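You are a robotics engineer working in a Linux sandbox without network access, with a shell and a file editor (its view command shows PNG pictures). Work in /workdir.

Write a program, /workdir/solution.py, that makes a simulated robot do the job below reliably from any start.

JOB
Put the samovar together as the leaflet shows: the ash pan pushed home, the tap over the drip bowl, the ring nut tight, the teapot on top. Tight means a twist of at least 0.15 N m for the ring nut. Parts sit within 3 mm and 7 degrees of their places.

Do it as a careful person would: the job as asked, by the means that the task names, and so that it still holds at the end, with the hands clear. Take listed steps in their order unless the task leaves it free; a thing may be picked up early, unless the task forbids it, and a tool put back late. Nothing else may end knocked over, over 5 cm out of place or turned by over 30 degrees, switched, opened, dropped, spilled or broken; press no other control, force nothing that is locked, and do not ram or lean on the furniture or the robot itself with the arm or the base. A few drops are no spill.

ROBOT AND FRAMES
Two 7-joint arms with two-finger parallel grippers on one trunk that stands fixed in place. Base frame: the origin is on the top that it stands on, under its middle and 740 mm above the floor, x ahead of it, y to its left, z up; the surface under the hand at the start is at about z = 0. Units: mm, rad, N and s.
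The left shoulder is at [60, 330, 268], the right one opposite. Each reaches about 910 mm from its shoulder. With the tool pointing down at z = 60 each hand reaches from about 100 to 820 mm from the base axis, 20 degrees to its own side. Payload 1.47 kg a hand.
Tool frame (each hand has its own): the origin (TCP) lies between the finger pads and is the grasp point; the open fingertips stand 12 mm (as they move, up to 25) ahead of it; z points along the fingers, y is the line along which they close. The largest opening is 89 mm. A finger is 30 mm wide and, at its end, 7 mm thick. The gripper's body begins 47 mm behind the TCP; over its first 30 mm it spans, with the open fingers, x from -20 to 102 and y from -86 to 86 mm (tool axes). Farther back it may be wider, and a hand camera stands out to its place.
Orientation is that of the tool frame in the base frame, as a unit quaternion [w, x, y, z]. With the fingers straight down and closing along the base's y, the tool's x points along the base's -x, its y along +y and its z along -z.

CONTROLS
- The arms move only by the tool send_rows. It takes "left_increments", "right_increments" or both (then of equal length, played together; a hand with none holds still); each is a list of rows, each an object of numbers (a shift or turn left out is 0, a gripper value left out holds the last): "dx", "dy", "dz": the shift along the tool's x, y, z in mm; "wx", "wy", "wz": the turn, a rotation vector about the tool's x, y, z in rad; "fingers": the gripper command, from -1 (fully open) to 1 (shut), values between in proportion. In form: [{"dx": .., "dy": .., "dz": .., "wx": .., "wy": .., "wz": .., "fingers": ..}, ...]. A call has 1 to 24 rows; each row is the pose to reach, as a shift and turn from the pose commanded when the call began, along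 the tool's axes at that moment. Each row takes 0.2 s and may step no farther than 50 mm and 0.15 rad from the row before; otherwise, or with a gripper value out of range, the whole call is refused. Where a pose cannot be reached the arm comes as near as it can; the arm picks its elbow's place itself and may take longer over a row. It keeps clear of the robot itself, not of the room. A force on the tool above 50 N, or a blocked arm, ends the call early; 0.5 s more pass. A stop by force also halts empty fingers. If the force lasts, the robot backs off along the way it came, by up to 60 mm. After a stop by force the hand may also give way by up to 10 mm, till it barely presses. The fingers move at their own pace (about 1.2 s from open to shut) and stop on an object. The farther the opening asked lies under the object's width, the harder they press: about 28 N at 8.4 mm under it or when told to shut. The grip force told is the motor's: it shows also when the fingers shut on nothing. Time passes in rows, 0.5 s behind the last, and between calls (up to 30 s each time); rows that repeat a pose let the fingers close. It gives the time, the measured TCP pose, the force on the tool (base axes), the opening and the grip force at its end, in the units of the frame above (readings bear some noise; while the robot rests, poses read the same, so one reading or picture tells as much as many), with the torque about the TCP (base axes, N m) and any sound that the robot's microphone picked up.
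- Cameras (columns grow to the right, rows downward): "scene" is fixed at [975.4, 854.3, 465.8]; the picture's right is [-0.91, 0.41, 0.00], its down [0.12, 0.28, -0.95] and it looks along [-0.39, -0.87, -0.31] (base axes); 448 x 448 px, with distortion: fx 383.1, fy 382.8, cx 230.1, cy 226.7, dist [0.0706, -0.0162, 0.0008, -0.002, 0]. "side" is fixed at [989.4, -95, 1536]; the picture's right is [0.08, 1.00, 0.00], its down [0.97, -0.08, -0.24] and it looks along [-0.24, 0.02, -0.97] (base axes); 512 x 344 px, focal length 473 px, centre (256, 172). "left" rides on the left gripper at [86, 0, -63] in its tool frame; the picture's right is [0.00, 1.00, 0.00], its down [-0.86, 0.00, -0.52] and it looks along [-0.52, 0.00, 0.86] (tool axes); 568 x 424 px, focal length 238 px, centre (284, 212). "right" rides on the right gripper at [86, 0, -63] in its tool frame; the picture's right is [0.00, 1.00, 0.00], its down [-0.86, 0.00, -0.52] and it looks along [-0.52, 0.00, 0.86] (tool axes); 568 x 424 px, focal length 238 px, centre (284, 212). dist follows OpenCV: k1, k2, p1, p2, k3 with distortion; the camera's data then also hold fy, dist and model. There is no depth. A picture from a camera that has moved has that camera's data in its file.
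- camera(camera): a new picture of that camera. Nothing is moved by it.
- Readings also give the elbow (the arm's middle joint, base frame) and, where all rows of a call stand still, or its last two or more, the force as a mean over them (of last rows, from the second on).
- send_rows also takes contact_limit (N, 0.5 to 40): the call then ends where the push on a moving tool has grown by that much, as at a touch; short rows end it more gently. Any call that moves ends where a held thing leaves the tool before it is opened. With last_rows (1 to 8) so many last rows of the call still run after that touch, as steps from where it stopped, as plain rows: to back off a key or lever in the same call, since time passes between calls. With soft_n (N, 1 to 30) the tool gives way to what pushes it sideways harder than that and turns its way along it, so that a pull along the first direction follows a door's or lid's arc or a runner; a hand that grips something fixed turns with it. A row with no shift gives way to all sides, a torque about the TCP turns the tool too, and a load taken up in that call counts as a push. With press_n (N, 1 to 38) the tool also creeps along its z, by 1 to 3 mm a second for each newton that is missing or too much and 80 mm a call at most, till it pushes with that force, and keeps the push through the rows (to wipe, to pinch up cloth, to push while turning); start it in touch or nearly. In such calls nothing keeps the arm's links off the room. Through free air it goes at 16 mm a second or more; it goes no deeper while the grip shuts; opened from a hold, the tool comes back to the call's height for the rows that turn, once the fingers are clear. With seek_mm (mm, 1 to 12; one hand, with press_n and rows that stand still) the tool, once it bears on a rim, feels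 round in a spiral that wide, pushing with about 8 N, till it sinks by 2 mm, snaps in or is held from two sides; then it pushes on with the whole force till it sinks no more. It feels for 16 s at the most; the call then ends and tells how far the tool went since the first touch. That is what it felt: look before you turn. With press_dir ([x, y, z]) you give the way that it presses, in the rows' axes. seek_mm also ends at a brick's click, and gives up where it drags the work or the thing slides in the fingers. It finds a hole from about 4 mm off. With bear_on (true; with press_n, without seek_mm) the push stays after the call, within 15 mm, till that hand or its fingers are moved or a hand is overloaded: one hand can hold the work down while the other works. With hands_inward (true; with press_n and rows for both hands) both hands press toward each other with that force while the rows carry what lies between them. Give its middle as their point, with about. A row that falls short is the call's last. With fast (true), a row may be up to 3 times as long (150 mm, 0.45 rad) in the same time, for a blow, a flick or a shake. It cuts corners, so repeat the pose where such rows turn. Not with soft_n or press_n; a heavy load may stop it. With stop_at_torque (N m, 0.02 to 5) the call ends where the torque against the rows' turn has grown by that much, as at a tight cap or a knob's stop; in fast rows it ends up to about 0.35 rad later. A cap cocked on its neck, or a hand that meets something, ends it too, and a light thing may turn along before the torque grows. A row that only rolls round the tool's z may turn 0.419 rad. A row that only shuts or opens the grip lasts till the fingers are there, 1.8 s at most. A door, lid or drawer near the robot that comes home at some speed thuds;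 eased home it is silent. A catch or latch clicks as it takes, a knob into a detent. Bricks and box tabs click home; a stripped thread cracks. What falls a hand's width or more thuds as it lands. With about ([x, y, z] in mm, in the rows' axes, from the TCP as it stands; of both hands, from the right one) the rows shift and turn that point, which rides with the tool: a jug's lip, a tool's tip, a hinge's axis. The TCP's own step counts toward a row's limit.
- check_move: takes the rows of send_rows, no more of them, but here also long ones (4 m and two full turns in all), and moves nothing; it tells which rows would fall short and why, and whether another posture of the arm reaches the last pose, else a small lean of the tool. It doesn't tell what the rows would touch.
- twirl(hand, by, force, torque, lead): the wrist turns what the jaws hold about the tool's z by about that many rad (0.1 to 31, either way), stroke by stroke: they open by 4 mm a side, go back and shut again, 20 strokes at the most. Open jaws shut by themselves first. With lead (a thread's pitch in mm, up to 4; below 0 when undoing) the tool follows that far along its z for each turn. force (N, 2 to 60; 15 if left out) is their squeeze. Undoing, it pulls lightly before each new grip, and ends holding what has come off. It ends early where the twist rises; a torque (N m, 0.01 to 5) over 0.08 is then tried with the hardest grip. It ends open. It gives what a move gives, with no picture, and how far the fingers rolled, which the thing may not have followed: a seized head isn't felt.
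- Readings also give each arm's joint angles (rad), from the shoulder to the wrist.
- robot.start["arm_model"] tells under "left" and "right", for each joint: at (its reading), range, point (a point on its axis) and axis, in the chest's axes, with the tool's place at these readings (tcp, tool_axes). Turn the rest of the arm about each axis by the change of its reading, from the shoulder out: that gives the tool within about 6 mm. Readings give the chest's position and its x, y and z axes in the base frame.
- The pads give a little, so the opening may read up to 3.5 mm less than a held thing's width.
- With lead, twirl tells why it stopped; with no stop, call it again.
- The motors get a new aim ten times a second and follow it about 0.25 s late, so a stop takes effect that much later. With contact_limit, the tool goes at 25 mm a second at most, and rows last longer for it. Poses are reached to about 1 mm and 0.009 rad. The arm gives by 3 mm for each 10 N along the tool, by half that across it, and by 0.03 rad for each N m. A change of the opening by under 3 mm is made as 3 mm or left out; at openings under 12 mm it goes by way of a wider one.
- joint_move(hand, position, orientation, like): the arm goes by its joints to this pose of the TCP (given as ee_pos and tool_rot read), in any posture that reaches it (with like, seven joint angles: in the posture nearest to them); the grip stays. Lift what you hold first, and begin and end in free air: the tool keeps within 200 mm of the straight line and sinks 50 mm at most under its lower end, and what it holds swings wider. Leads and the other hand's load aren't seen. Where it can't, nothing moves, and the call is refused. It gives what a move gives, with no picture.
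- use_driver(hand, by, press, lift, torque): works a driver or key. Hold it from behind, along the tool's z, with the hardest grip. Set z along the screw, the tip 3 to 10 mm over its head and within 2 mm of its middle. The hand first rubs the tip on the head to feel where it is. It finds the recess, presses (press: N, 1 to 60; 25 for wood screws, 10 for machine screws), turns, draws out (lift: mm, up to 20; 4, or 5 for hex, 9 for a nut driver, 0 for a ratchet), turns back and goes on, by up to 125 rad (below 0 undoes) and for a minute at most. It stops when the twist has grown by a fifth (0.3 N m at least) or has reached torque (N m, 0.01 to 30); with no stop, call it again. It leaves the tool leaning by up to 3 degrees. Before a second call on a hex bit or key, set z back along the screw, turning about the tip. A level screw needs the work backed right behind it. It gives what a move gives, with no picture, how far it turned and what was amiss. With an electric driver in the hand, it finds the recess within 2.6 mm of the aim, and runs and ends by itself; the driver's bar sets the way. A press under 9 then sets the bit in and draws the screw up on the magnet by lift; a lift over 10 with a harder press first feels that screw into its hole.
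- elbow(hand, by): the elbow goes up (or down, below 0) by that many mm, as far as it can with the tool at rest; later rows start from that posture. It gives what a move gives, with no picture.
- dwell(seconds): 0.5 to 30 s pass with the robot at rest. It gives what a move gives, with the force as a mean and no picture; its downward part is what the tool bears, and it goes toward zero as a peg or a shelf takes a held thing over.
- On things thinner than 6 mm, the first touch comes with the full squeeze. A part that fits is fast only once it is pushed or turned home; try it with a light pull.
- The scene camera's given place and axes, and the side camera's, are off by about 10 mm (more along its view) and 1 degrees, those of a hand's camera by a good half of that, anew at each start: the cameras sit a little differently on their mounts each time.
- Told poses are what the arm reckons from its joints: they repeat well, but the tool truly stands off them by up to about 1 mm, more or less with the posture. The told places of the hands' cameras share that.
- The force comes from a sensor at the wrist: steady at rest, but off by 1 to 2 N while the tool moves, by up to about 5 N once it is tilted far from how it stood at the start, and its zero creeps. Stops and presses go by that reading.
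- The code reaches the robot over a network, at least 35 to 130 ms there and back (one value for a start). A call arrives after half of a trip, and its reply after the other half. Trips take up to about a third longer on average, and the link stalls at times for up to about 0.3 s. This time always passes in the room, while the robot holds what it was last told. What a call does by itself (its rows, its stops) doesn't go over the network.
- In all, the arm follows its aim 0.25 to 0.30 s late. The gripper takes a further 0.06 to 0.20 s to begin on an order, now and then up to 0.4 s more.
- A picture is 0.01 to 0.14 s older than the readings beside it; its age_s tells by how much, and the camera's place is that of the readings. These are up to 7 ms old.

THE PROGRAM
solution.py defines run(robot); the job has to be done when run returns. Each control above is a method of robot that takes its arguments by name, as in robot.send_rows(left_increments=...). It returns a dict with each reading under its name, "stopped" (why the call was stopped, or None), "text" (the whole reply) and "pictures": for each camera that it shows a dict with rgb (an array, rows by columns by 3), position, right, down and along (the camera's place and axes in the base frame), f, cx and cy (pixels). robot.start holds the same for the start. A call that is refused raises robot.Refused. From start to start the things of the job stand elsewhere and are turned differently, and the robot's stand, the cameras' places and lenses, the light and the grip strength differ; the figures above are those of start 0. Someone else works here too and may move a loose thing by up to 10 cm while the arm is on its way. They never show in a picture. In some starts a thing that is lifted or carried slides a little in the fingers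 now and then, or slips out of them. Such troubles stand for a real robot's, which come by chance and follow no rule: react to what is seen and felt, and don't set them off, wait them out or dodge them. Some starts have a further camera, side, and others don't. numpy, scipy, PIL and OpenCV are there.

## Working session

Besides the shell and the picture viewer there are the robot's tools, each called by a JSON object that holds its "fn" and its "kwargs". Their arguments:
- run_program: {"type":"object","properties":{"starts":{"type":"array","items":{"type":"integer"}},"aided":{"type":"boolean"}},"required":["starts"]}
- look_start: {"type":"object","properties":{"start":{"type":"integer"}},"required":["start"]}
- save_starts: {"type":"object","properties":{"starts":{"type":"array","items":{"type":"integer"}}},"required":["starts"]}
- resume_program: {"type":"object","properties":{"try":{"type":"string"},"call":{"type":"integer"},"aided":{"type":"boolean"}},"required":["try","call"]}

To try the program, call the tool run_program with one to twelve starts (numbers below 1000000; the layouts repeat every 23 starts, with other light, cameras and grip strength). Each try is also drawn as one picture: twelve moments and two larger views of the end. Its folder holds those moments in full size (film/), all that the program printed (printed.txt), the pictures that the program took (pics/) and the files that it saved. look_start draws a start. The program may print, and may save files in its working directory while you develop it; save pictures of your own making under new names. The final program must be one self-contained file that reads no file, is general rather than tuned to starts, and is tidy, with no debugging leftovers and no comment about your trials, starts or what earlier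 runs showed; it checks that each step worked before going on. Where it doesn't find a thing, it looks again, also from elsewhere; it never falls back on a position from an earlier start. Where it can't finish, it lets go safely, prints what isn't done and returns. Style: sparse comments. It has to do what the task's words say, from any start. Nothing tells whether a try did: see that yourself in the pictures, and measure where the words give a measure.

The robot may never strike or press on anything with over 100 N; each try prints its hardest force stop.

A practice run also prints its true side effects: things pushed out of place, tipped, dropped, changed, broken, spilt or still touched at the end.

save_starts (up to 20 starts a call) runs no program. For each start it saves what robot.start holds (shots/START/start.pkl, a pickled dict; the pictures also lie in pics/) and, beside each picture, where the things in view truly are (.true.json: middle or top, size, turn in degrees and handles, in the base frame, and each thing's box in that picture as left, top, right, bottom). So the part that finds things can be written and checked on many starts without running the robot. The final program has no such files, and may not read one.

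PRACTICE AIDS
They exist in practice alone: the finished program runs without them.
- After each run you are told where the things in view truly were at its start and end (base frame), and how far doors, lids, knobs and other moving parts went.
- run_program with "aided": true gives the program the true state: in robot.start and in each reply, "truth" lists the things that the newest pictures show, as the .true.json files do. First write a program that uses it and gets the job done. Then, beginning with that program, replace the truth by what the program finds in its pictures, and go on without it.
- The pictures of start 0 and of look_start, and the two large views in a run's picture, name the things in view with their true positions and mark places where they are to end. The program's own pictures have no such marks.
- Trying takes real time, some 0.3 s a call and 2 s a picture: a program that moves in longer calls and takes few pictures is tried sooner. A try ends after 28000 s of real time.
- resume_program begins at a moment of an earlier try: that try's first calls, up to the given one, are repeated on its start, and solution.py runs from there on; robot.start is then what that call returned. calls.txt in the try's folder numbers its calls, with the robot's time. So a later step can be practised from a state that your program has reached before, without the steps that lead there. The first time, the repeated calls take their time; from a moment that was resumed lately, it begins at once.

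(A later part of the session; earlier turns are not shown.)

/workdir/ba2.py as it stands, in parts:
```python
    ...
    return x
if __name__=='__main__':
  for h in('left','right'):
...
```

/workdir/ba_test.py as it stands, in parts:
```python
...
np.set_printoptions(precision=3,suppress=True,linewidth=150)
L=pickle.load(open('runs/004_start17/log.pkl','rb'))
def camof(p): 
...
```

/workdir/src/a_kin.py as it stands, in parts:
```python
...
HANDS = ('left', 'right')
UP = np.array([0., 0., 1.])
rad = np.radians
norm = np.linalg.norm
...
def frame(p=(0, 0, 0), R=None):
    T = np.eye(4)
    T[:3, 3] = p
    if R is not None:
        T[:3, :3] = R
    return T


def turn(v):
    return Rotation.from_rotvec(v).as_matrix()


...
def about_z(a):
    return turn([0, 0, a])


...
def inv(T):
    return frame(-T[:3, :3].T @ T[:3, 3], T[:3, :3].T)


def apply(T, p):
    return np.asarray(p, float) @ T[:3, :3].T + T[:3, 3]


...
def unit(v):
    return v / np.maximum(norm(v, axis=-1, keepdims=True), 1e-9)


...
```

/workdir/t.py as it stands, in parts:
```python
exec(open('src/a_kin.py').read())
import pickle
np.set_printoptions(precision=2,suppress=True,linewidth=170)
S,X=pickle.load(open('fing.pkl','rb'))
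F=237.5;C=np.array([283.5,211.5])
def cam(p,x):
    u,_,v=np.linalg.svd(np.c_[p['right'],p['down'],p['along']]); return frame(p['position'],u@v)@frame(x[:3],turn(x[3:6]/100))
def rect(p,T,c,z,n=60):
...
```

View /workdir/v/a.png

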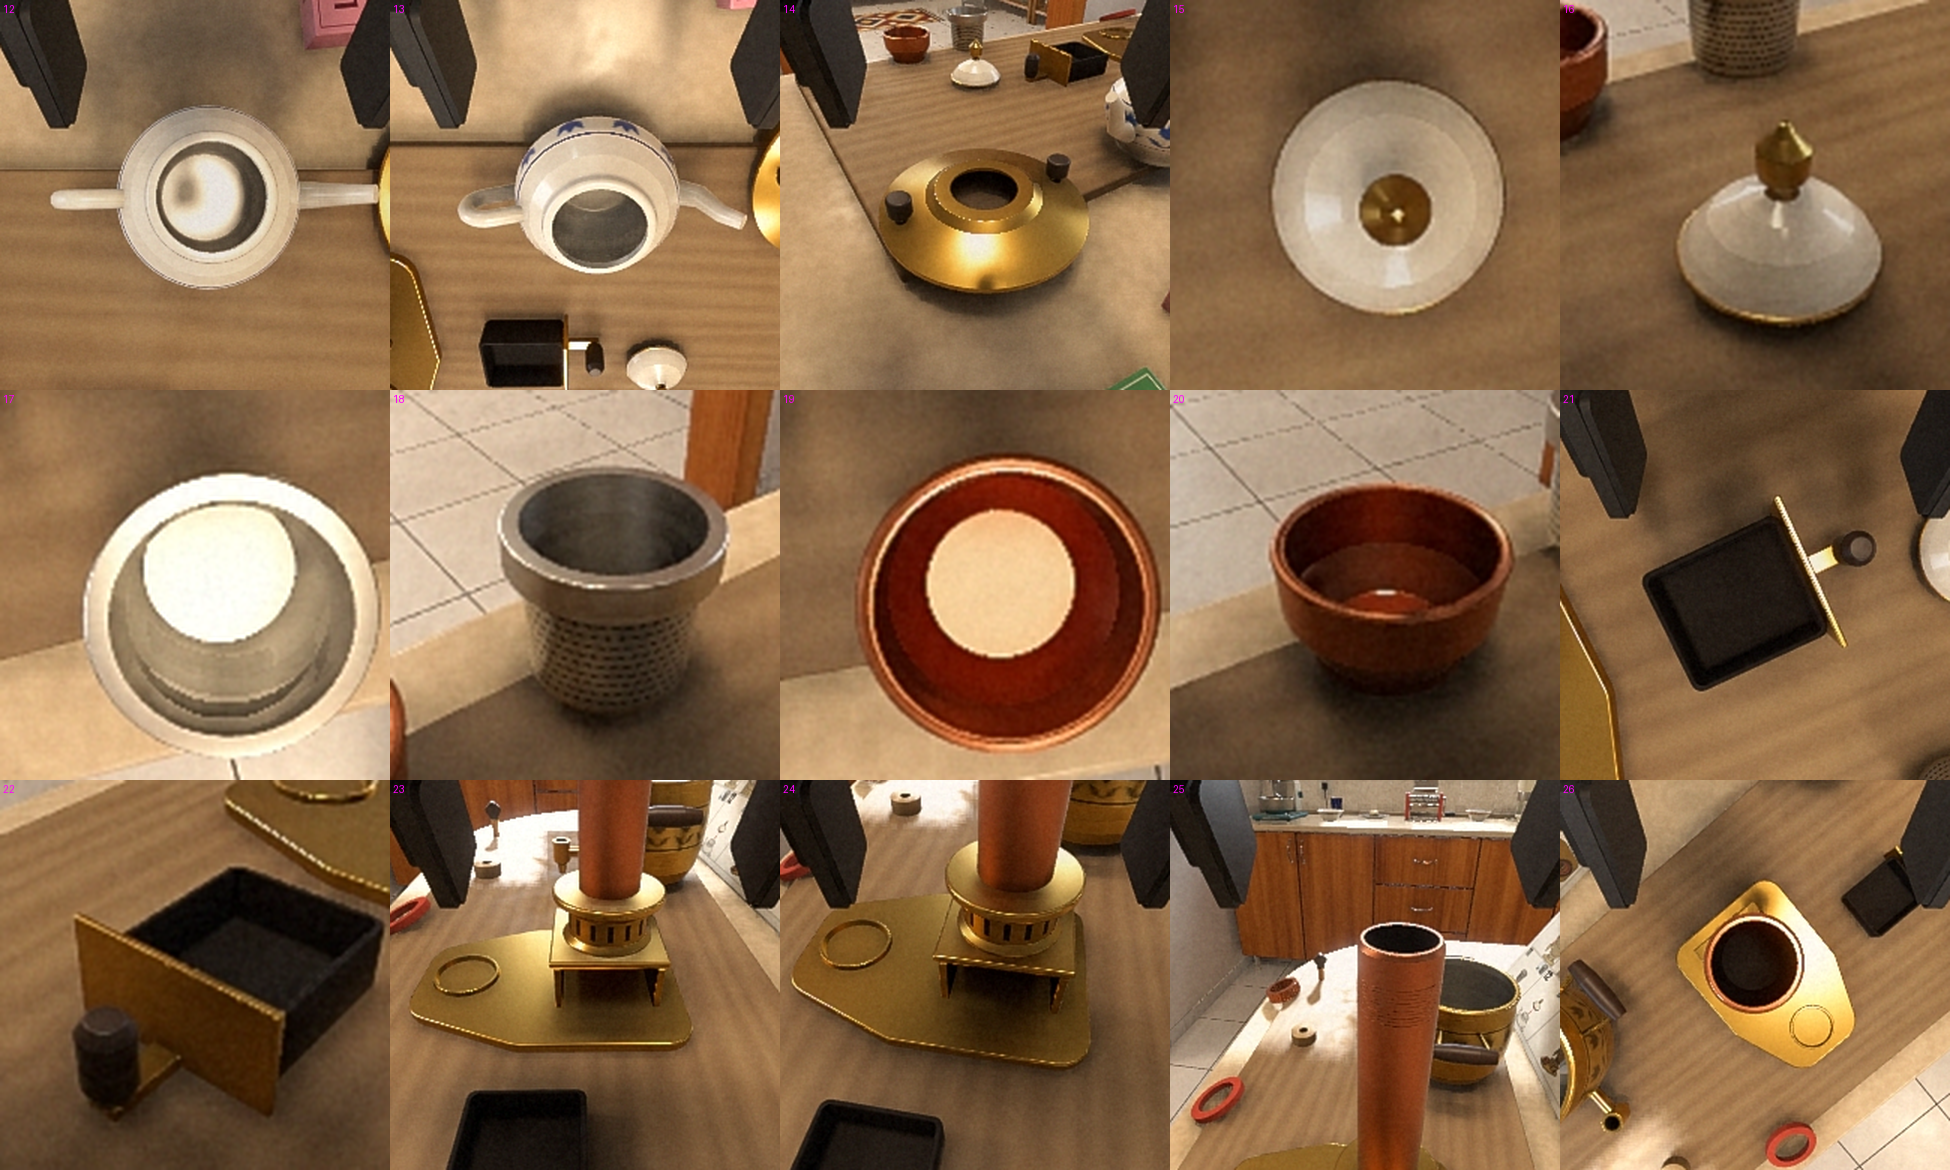

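View /workdir/v/b.png

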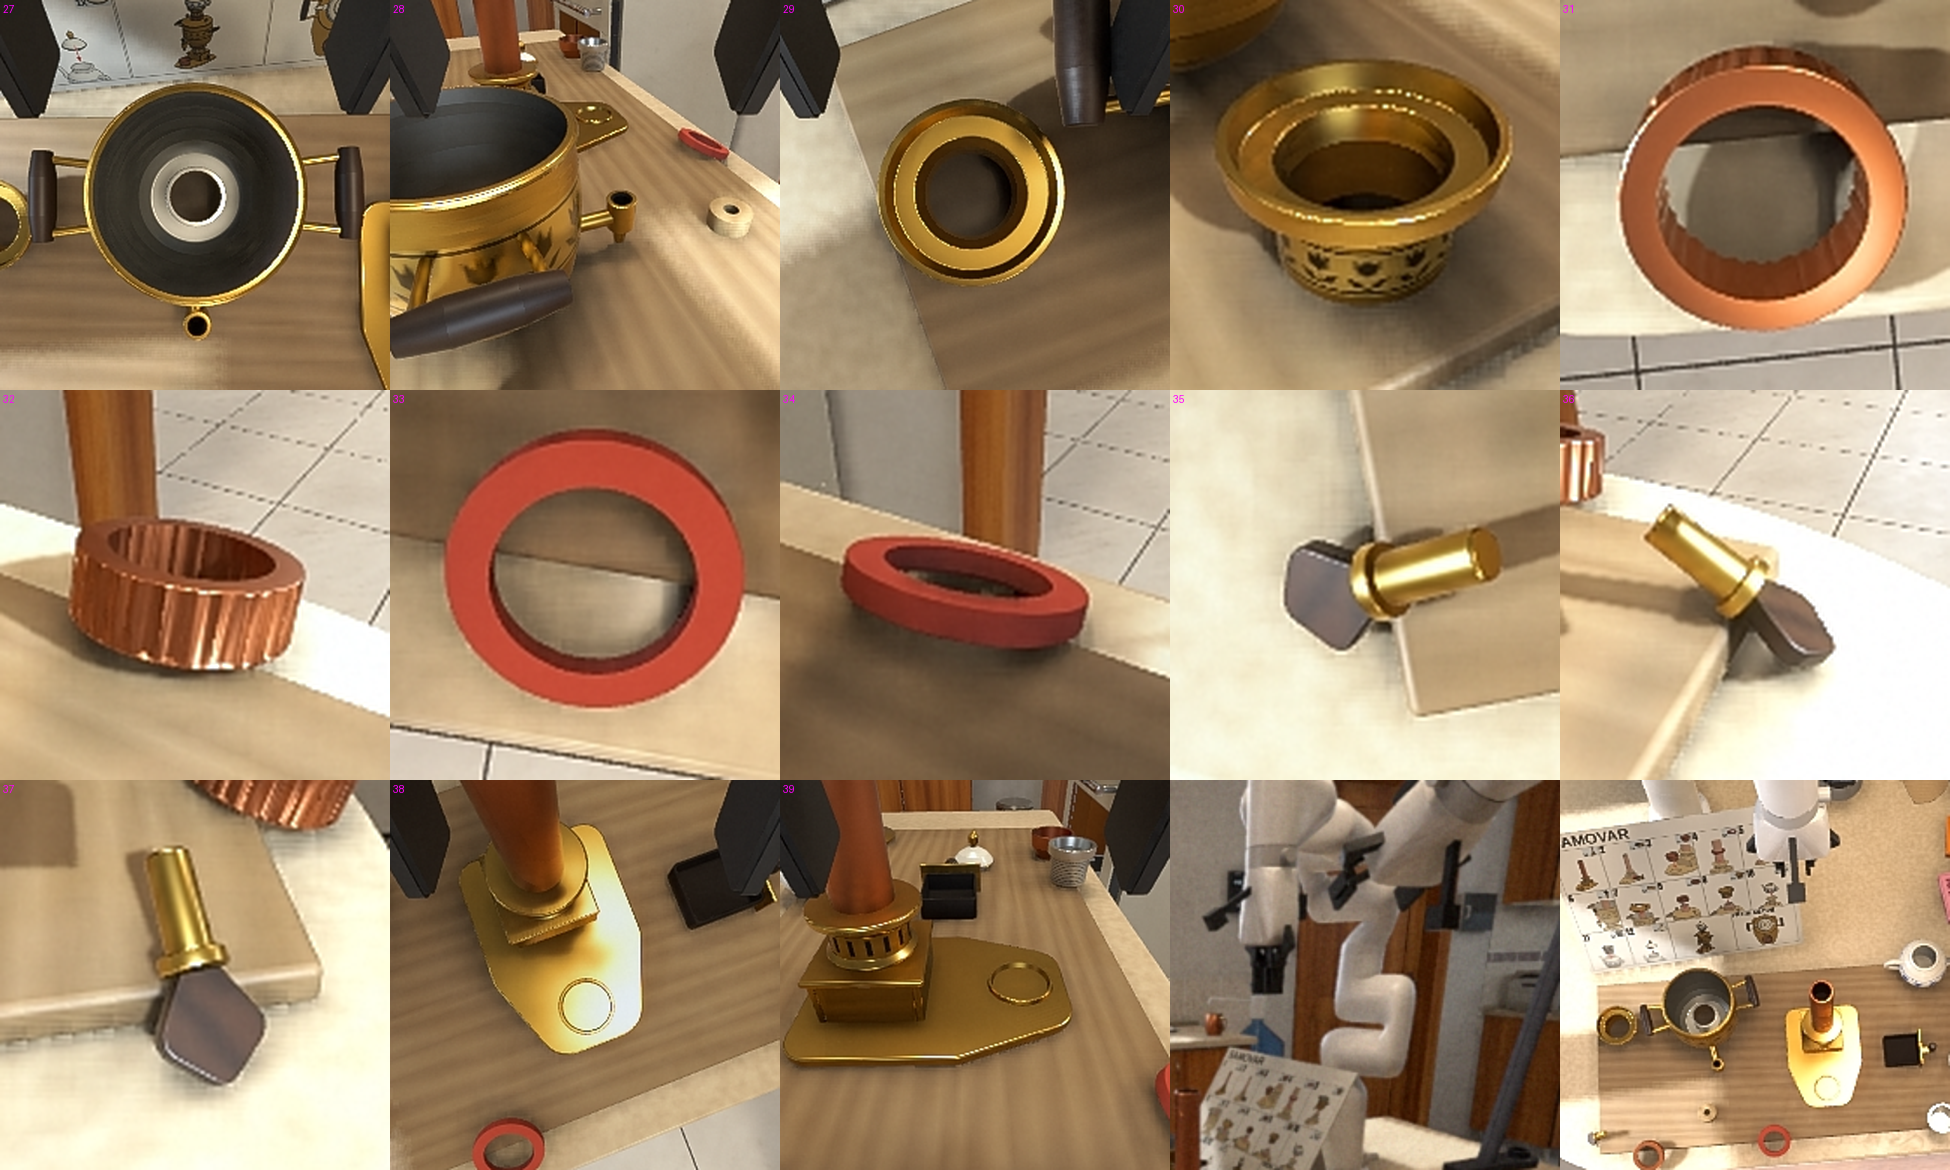

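```bash
cd /workdir; cat > src/b_geo.py <<'EOF'


# ---------------------------------------------------------------- solids

class Solid:
    """A counter-clockwise polygon, swept into a body by a subclass and set at `place` in its part."""

    def __init__(self, polygon, place=None, drawn=True):
        self.a = np.array(polygon, float)
        if np.sum(self.a[:, 0] * np.roll(self.a[:, 1], -1) - self.a[:, 1] * np.roll(self.a[:, 0], -1)) < 0:
            self.a = self.a[::-1]
        self.d = np.roll(self.a, -1, 0) - self.a
        self.length = norm(self.d, axis=1)
        self.normal = unit(self.d[:, ::-1] * [1, -1])
        self.before = np.roll(self.normal, 1, 0)
        self.sharp = (self.normal * self.before).sum(1) < .8
        self.place = np.eye(4) if place is None else place
        self.back = inv(self.place)
        self.drawn = drawn

    def flat_distance(self, p, sides=slice(None)):
        w = p[:, None] - self.a
        t = np.clip((w * self.d).sum(2) / self.length ** 2, 0, 1)
        gap = norm(w - t[..., None] * self.d, axis=2)[:, sides].min(1)
        crosses = (w[..., 1] >= 0) != (w[..., 1] >= self.d[:, 1])
        left = (self.d[:, 0] * w[..., 1] - self.d[:, 1] * w[..., 0]) * self.d[:, 1] > 0
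        return np.where((crosses & left).sum(1) % 2, -gap, gap)


def spread(length, step):
    n = max(1, int(round(length / step)))
    return (np.arange(n) + .5) / n


def ring_points(r, z, angle):
    return np.stack(np.broadcast_arrays(r * np.cos(angle), r * np.sin(angle), z), -1)


class Lathe(Solid):
    """The polygon (radius, height) turned about z."""

    def distance(self, p):
        off_axis = (self.a[:, 0] > 0) | (self.d[:, 0] != 0)
        return self.flat_distance(np.c_[np.hypot(p[:, 0], p[:, 1]) + 1e-6, p[:, 2]], off_axis)

    def hits(self, p, ray):
        dz = np.where(abs(self.d[:, 1]) < 1e-3, 1e-3, self.d[:, 1])
        k = self.d[:, 0] / dz
        r, dr = self.a[:, 0] + k * (p[:, 2:] - self.a[:, 1]), k * ray[:, 2:]
        a = (ray[:, :2] ** 2).sum(1)[:, None] - dr ** 2 + 1e-9
        b = (p[:, :2] * ray[:, :2]).sum(1)[:, None] - r * dr
        root = b * b - a * ((p[:, :2] ** 2).sum(1)[:, None] - r * r)
        hit = False
        for sign in (-1, 1):
            t = (-b + sign * np.sqrt(abs(root))) / a
            along = (p[:, 2:] + t * ray[:, 2:] - self.a[:, 1]) / dz
            hit = hit | (root > 0) & (t > 0) & (t < 1) & (along >= 0) & (along <= 1)
        return hit.any(1)

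    def outline(self, eye, step):
        """Points, tangents, outward normals and silhouette flags of the edges seen from the eye."""
        reach, toward = np.hypot(eye[0], eye[1]) + 1e-6, np.arctan2(eye[1], eye[0])
        for (r, z), d, n, m, sharp, size in zip(self.a, self.d, self.normal, self.before, self.sharp, self.length):
            if r > 0:
                angle = 2 * np.pi * spread(2 * np.pi * r, step)
                out = reach * np.cos(angle - toward) - r
                rim = (n[0] * out + n[1] * (eye[2] - z) > 0) != (m[0] * out + m[1] * (eye[2] - z) > 0)
                angle, rim = angle[rim | sharp], rim[rim | sharp]
                yield (ring_points(r, z, angle), ring_points(1, 0, angle + np.pi / 2),
                       ring_points(*unit(n + m), angle), rim)
            if n[0] > .05 and size > step / 2 and abs(cos := (r - n[1] * (eye[2] - z) / n[0]) / reach) < 1:
                t = spread(size, step)
                for angle in toward + np.arccos(cos) * np.array([[-1], [1]]) * np.ones(len(t)):
                    yield (ring_points(r + t * d[0], z + t * d[1], angle), ring_points(*d / size, angle),
                           ring_points(*n, angle), t > 0)

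    def surface(self, step):
        for (r, z), d, n, size in zip(self.a, self.d, self.normal, self.length):
            for t in spread(size, step) if r > 0 or d[0] else ():
                angle = 2 * np.pi * spread(2 * np.pi * (r + t * d[0]), step)
                yield ring_points(r + t * d[0], z + t * d[1], angle), ring_points(*n, angle)


class Prism(Solid):
    """The polygon (x, y) drawn up from z = low to z = high."""

    def __init__(self, polygon, low, high, place=None, drawn=True):
        super().__init__(polygon, place, drawn)
        self.low, self.high = low, high

    def distance(self, p):
        d = np.c_[self.flat_distance(p[:, :2]), np.maximum(self.low - p[:, 2], p[:, 2] - self.high)]
        return norm(np.maximum(d, 0), axis=1) + np.minimum(d.max(1), 0)

    def hits(self, p, ray):
        n = np.r_[np.c_[self.normal, 0 * self.length], [UP, -UP]]
        room = np.r_[(self.normal * self.a).sum(1), self.high, -self.low] - p @ n.T
        rate = ray @ n.T + 1e-9
        t = room / rate
        return np.where(rate < 0, t, 0).max(1) < np.minimum(np.where(rate > 0, t, 1).min(1), 1)

    def outline(self, eye, step):
        for a, d, n, m, sharp, size in zip(self.a, self.d, self.normal, self.before, self.sharp, self.length):
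            faces = n @ (eye[:2] - a) > 0
            t = spread(size, step)[:, None]
            for z, up in ((self.low, -1), (self.high, 1)) if size > step / 2 else ():
                yield (np.c_[a + t * d, z + 0 * t], np.r_[d / size, 0] + 0 * t, np.r_[n, up] * .7 + 0 * t,
                       np.full(len(t), faces != (up * (eye[2] - z) > 0)))
            rim = faces != (m @ (eye[:2] - a) > 0)
            if (sharp or rim) and self.high - self.low > step / 2:
                t = spread(self.high - self.low, step)[:, None]
                yield (np.c_[a + 0 * t, self.low + t * (self.high - self.low)], UP + 0 * t,
                       np.r_[unit(n + m), 0] + 0 * t, np.full(len(t), rim))

    def surface(self, step):
        for a, d, n, size in zip(self.a, self.d, self.normal, self.length):
            t = spread(size, step)[:, None]
            for z in self.low + (self.high - self.low) * spread(self.high - self.low, step):
                yield np.c_[a + t * d, z + 0 * t], np.r_[n, 0] + 0 * t
        low, span = self.a.min(0), np.ptp(self.a, axis=0)
        grid = np.stack(np.meshgrid(spread(span[0], step), spread(span[1], step)), -1).reshape(-1, 2) * span + low
        grid = grid[self.flat_distance(grid) < 0]
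        for z, up in ((self.low, -UP), (self.high, UP)):
            yield np.c_[grid, np.full(len(grid), z)], np.tile(up, (len(grid), 1))


def box(x0, x1, y0, y1, z0, z1, drawn=True):
    return Prism([(x0, y0), (x1, y0), (x1, y1), (x0, y1)], z0, z1, drawn=drawn)


def rod(a, b, r0, r1=None, drawn=True):
    """A round bar; only its long sides count as edges."""
    d = np.subtract(b, a, dtype=float)
    place = frame(a, Rotation.align_vectors([d], [UP])[0].as_matrix())
    bar = Lathe([(0, 0), (r0, 0), (r1 or r0, norm(d)), (0, norm(d))], place, drawn)
    bar.sharp[:] = False
    return bar


class Shape:
    """Solids in one frame, each with the name of its material."""

    def __init__(self, **by_material):
        self.solids = [s for group in by_material.values() for s in group]
        skin = [(apply(s.place, p), n @ s.place[:3, :3].T, np.full(len(p), name))
                for name, group in by_material.items() for s in group for p, n in s.surface(5)]
        self.skin, self.facing, self.material = map(np.concatenate, zip(*skin))
        self.centre = (self.skin.min(0) + self.skin.max(0)) / 2
        self.radius = norm(self.skin - self.centre, axis=1).max() + 3

    def distance(self, p):
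        return np.min([s.distance(apply(s.back, p)) for s in self.solids], 0)

    def hides(self, p, eye):
        hidden = np.zeros(len(p), bool)
        ray = eye - p
        t = np.clip(((self.centre - p) * ray).sum(1) / (ray * ray).sum(1), 0, 1)
        near = norm(p + t[:, None] * ray - self.centre, axis=1) < self.radius
        for s in self.solids if near.any() else ():
            q = apply(s.back, p[near])
            hidden[near] |= s.hits(q, apply(s.back, eye) - q)
        return hidden

    def outline(self, eye, step):
        """The edge points that the shape itself doesn't hide, with tangents and weights."""
        found = [(apply(s.place, p), t @ s.place[:3, :3].T, n @ s.place[:3, :3].T, rim)
                 for s in self.solids if s.drawn for p, t, n, rim in s.outline(apply(s.back, eye), step)]
        p, t, n, rim = map(np.concatenate, zip(*found))
        seen = ~self.hides(p + .4 * n, eye)
        return p[seen], t[seen], np.where(rim[seen], 1, .6)
EOF
cat > shapes0.py <<'EOF'
def hollow(*p): return Lathe(p)
def at(x,y,z=0): return frame([x,y,z])
SIDE=frame([0,0,0],np.array([[0,0,1],[1,0,0],[0,1,0.]]))
D=dict(
 base=dict(tx0=-65,tx1=130,ty=70,tk=40,tn=32,th=5,bx=36,by=36,bz=38,rz=41,rx=38,ry=38,wi=32,cr=34,cz0=70,cz1=74,R=20,Ri=17.5,bs=97,br=21,bri=18,bh=8,nr=26,nz=48),
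 pan=dict(w=29,y0=-33,h=28,wi=26,pw=34,ph=34,y1=33,pt=3,ky=58,kr=7.5,kz0=8,kz1=32,sw=6,sz0=4,sz1=8,fl=3),
 bowl=dict(rf=17,zf=4,r1=27,z1=17,R=29,ri=26,rb=17,zb=6,r2=25,z2=18),
 ring=dict(R=30,r=21.5),
 nut=dict(R=28,r=21),
 crown=dict(rb=25,z1=22,r2=36,z2=32,R=38,ri=35,r3=31,z3=32,r4=21.5,rh=21),
 infuser=dict(r0=19,r1=21,z1=36,R=27,ri=22,rb=18,zb=2),
 cap=dict(rs=19,z0=8,R=27,z1=10,r2=20,z2=17,r3=5,z3=23,rk=7,zk0=29,zk1=35,rn=4,zn=25),
 lid=dict(rs=59,z0=6,R=65,z1=8,r2=35,z2=17,r3=28,z3=22,rh=21.5,ky=52,kr=6.5,kz0=17,kz1=30),
 teapot=dict(rf=28,zf=4,r1=42,z1=16,R=46,z2=30,r3=43,z3=45,r4=31,z4=58,rn=28,zn=60,ri=22.5,sy=-80,sz=62,hy=68,hz0=22,hz1=50),
 tank=dict(rf=30,zf=4,r1=55,z1=25,r2=63,z2=50,rw=63,R=65,zr=114,ri=60.5,rh=21.5,rs=24,zs=14,ri0=35,zi0=4,hy=99,hz=100,hl=34,hr=8,hr0=6,ax=24,az=92,tx=97,tr=9,tri=5.5,tz0=25,tz1=50,pz=36,pr=5,nz=12,nr=4),
 key=dict(r0=4.5,r1=5.5,z1=24,rc=8,z2=27,t=4,w=12.5,zw=41,w0=5,wt=3))
def build(n,d):
    globals().update({'_'+k:v for k,v in d.items()}); g=type('G',(),d)
    if n=='base': return Shape(brass=[Prism([(g.tx0,-g.ty+12),(g.tx0+4,-g.ty+4),(g.tx0+12,-g.ty),(g.tk,-g.ty),(g.tx1-8,-g.tn-4),(g.tx1,-g.tn+8),(g.tx1,g.tn-8),(g.tx1-8,g.tn+4),(g.tk,g.ty),(g.tx0+12,g.ty),(g.tx0+4,g.ty-4),(g.tx0,g.ty-12)],0,g.th),
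        box(g.wi,g.bx,-g.by,g.by,g.th,g.bz),box(-g.bx,-g.wi,-g.by,g.by,g.th,g.bz),box(-g.wi,g.wi,-g.by,-g.by+3,g.th,g.bz,drawn=False),box(-g.rx,g.rx,-g.ry,g.ry,g.bz,g.rz),
        Lathe([(0,g.rz),(g.nr+4,g.rz),(g.nr,g.nz),(g.nr,g.cz0),(0,g.cz0)],drawn=False),Lathe([(0,g.cz0),(g.cr,g.cz0),(g.cr,g.cz1),(0,g.cz1)]),Lathe([(g.bri,g.th),(g.br,g.th),(g.br,g.bh),(g.bri,g.bh)],at(g.bs,0))],
        copper=[Lathe([(g.Ri,g.cz1),(g.R,g.cz1),(g.R,256),(g.Ri,256)])])
    if n=='pan': return Shape(black=[box(-g.w,g.w,g.y0,g.y1,0,g.h)],brass=[box(-g.pw,g.pw,g.y1,g.y1+g.pt,0,g.ph),box(-g.sw,g.sw,g.y1+g.pt,g.ky,g.sz0,g.sz1)],dark=[Lathe([(0,g.kz0),(g.kr,g.kz0),(g.kr,g.kz1-2),(g.kr-2,g.kz1),(0,g.kz1)],at(0,g.ky))])
    if n=='bowl': return Shape(copper=[Lathe([(0,0),(g.rf,0),(g.rf,g.zf),(g.r1,g.z1),(g.R,32),(g.ri,32),(g.r2,g.z2),(g.rb,g.zb),(0,g.zb)])])
    if n=='ring': return Shape(rubber=[Lathe([(g.r,0),(g.R,0),(g.R,8),(g.r,8)])])
    if n=='nut': return Shape(copper=[Lathe([(g.r,0),(g.R,0),(g.R,18),(g.r,18)])])
    if n=='crown': return Shape(brass=[Lathe([(g.rh,0),(g.rb,0),(g.rb,g.z1),(g.r2,g.z2),(g.R,40),(g.ri,40),(g.r3,g.z3),(g.r4,g.z3)])])
    if n=='infuser': return Shape(steel=[Lathe([(0,0),(g.r0,0),(g.r1,g.z1),(g.R,g.z1),(g.R,46),(g.ri,46),(g.rb,g.zb),(0,g.zb)])])
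    if n=='cap': return Shape(china=[Lathe([(0,0),(g.rs,0),(g.rs,g.z0),(g.R,g.z0),(g.R,g.z1),(g.r2,g.z2),(g.r3,g.z3),(0,g.z3)])],brass=[Lathe([(0,g.z3),(g.rn,g.z3),(g.rn,g.zn),(g.rk,g.zk0),(g.rk,g.zk1),(1.5,43),(0,43)])])
    if n=='lid': return Shape(brass=[Lathe([(g.rs-2,0),(g.rs,0),(g.rs,g.z0),(g.R,g.z0),(g.R,g.z1),(g.r2,g.z2),(g.r3,g.z3),(g.rh,g.z3),(g.rh,g.z3-4),(g.rs-2,g.z0)])],dark=[Lathe([(0,10),(3,10),(g.kr,g.kz0),(g.kr,g.kz1-1.5),(g.kr-1.5,g.kz1),(0,g.kz1)],at(0,s*g.ky)) for s in(-1,1)])
    if n=='teapot': return Shape(china=[Lathe([(0,0),(g.rf,0),(g.rf,g.zf),(g.r1,g.z1),(g.R,g.z2),(g.r3,g.z3),(g.r4,g.z4),(g.rn,g.zn),(g.rn,66),(g.ri,66),(g.ri,58),(40,40),(40,18),(26,5),(0,5)]),
        rod((0,-42,25),(0,-62,40),7,5.5),rod((0,-62,40),(0,g.sy,g.sz),5.5,4),rod((0,40,g.hz1),(0,g.hy-8,g.hz1+2),4.5),rod((0,g.hy-8,g.hz1+2),(0,g.hy,38),4.5),rod((0,g.hy,38),(0,g.hy-8,g.hz0+2),4.5),rod((0,g.hy-8,g.hz0+2),(0,42,g.hz0-3),4.5)])
    if n=='tank':
        H=[Lathe([(0,-g.hl),(g.hr0,-g.hl),(g.hr,-12),(g.hr,12),(g.hr0,g.hl),(0,g.hl)],at(0,s*g.hy,g.hz)@SIDE) for s in(-1,1)]
        return Shape(brass=[Lathe([(g.rh,0),(g.rf,0),(g.rf,g.zf),(g.r1,g.z1),(g.r2,g.z2),(g.rw,g.zr),(g.R,g.zr),(g.R,118),(g.ri,118),(g.ri,g.z2),(g.r1-2,g.z1+1),(g.ri0,g.zi0+5),(g.rs,g.zi0+5),(g.rs,g.zs),(g.rh,g.zs)]),
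          Lathe([(0,g.nz),(g.nr,g.nz),(g.nr+1,g.tz0-3),(g.tr,g.tz0),(g.tr,g.tz1),(g.tri,g.tz1),(g.tri,g.tz0),(0,g.tz0)],at(g.tx,0)),rod((58,0,g.pz),(g.tx-8,0,g.pz),g.pr)]+[rod((a*g.ax*.8,s*59,g.az),(a*g.ax,s*g.hy,g.hz),3) for a in(-1,1) for s in(-1,1)],dark=H)
    if n=='key': return Shape(brass=[Lathe([(0,0),(g.r0,0),(g.r1,g.z1),(g.rc,g.z1),(g.rc,g.z2),(0,g.z2)])],dark=[Prism([(-g.w0,g.z2),(g.w0,g.z2),(g.w,g.zw-1.5),(g.w,g.zw+1.5),(g.wt,52),(-g.wt,52),(-g.w,g.zw+1.5),(-g.w,g.zw-1.5)],-g.t,g.t,SIDE)])
NAMES=dict(base='samovar base',pan='ash pan',bowl='drip bowl',ring='sealing ring',tank='samovar tank',key='tap key',lid='tank lid',nut='ring nut',crown='samovar crown',teapot='small teapot',infuser='tea infuser',cap='teapot lid')
CEN=dict(base=(32.5,0,128),pan=(0,16.5,17),bowl=(0,0,16),ring=(0,0,4),tank=(23.5,0,59),key=(0,0,26),lid=(0,0,15),nut=(0,0,9),crown=(0,0,20),teapot=(0,-4,33),infuser=(0,0,23),cap=(0,0,21.5))
def truth_pose(n,t,tiltdir=0):
    R=turn(rad(t['tilt'])*np.array([-np.sin(tiltdir),np.cos(tiltdir),0]))@about_z(rad(t['yaw']-90))
    return frame(np.array(t['centre'])-R@CEN[n],R)
EOF
cat > meas.py <<'EOF'
for f in('src/a_kin.py','src/b_geo.py','shapes0.py'): exec(open(f).read())
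import pickle,sys,json,os
np.set_printoptions(precision=2,suppress=True,linewidth=170)
if os.path.exists('dims.json'):
    for k,v in json.load(open('dims.json')).items(): D[k].update(v)
S,X=pickle.load(open('fing.pkl','rb'))
F=237.5;C=np.array([283.5,211.5])
def cam(p,x):
    u,_,v=np.linalg.svd(np.c_[p['right'],p['down'],p['along']]); return frame(p['position'],u@v)@frame(x[:3],turn(x[3:6]/100))
def load(run,s):
    L=pickle.load(open(f'runs/{run}/log.pkl','rb'))
    return [(l['pic']['rgb'],cam(l['pic'],X[s,l['hand']]),{t['name']:t for t in l['truth']}) if l['hand'] in HANDS else None for l in L]
V=load('005_start0',0)+load('004_start17',17)
def proj(T,P):
    c=apply(inv(T),P); return c[:,:2]/c[:,2:]*F+C
def draw(sh,T,i,size=480):
    rgb,Tc,_=V[i]; p,t,w=sh.outline(apply(inv(T),Tc[:3,3]),1.5); u=proj(Tc,apply(T,p)); lo,hi=np.maximum(u.min(0),0),np.minimum(u.max(0),[568,424]); c=(lo+hi)/2; k=size/((hi-lo).max()*1.15)
    im=cv2.warpAffine((255*(rgb/255)**.7).astype(np.uint8),np.array([[-k,0,size/2+k*c[0]],[0,-k,size/2+k*c[1]]]),(size,size),flags=cv2.INTER_CUBIC)
    for a,b in zip(size/2-k*(u-c),w): cv2.circle(im,(int(a[0]+.5),int(a[1]+.5)),1,(0,255,0) if b==1 else (0,255,255),-1)
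    cv2.putText(im,f'{i} {k*F/norm(Tc[:3,3]-apply(T,sh.centre)):.1f}px/mm',(3,14),0,.5,(255,0,255)); return im
def sheet(ims,cols=4,fn='v/a.png'):
    ims=ims+[ims[0]*0]*(-len(ims)%cols); cv2.imwrite(fn,np.vstack([np.hstack(ims[i:i+cols]) for i in range(0,len(ims),cols)])[...,::-1])
def show(*spec):
    ims=[]
    for n,ids in spec:
        sh=build(n,D[n])
        for i in ids: ims.append(draw(sh,truth_pose(n,V[i][2][NAMES[n]]),i))
    sheet(ims)
if __name__=='__main__': show(('base',(23,24,38,39)),('tank',(27,28,46+27,46+29)),('pan',(21,22)),('teapot',(12,46+7)))
EOF
python3 meas.py
```

```text
(no output)
```

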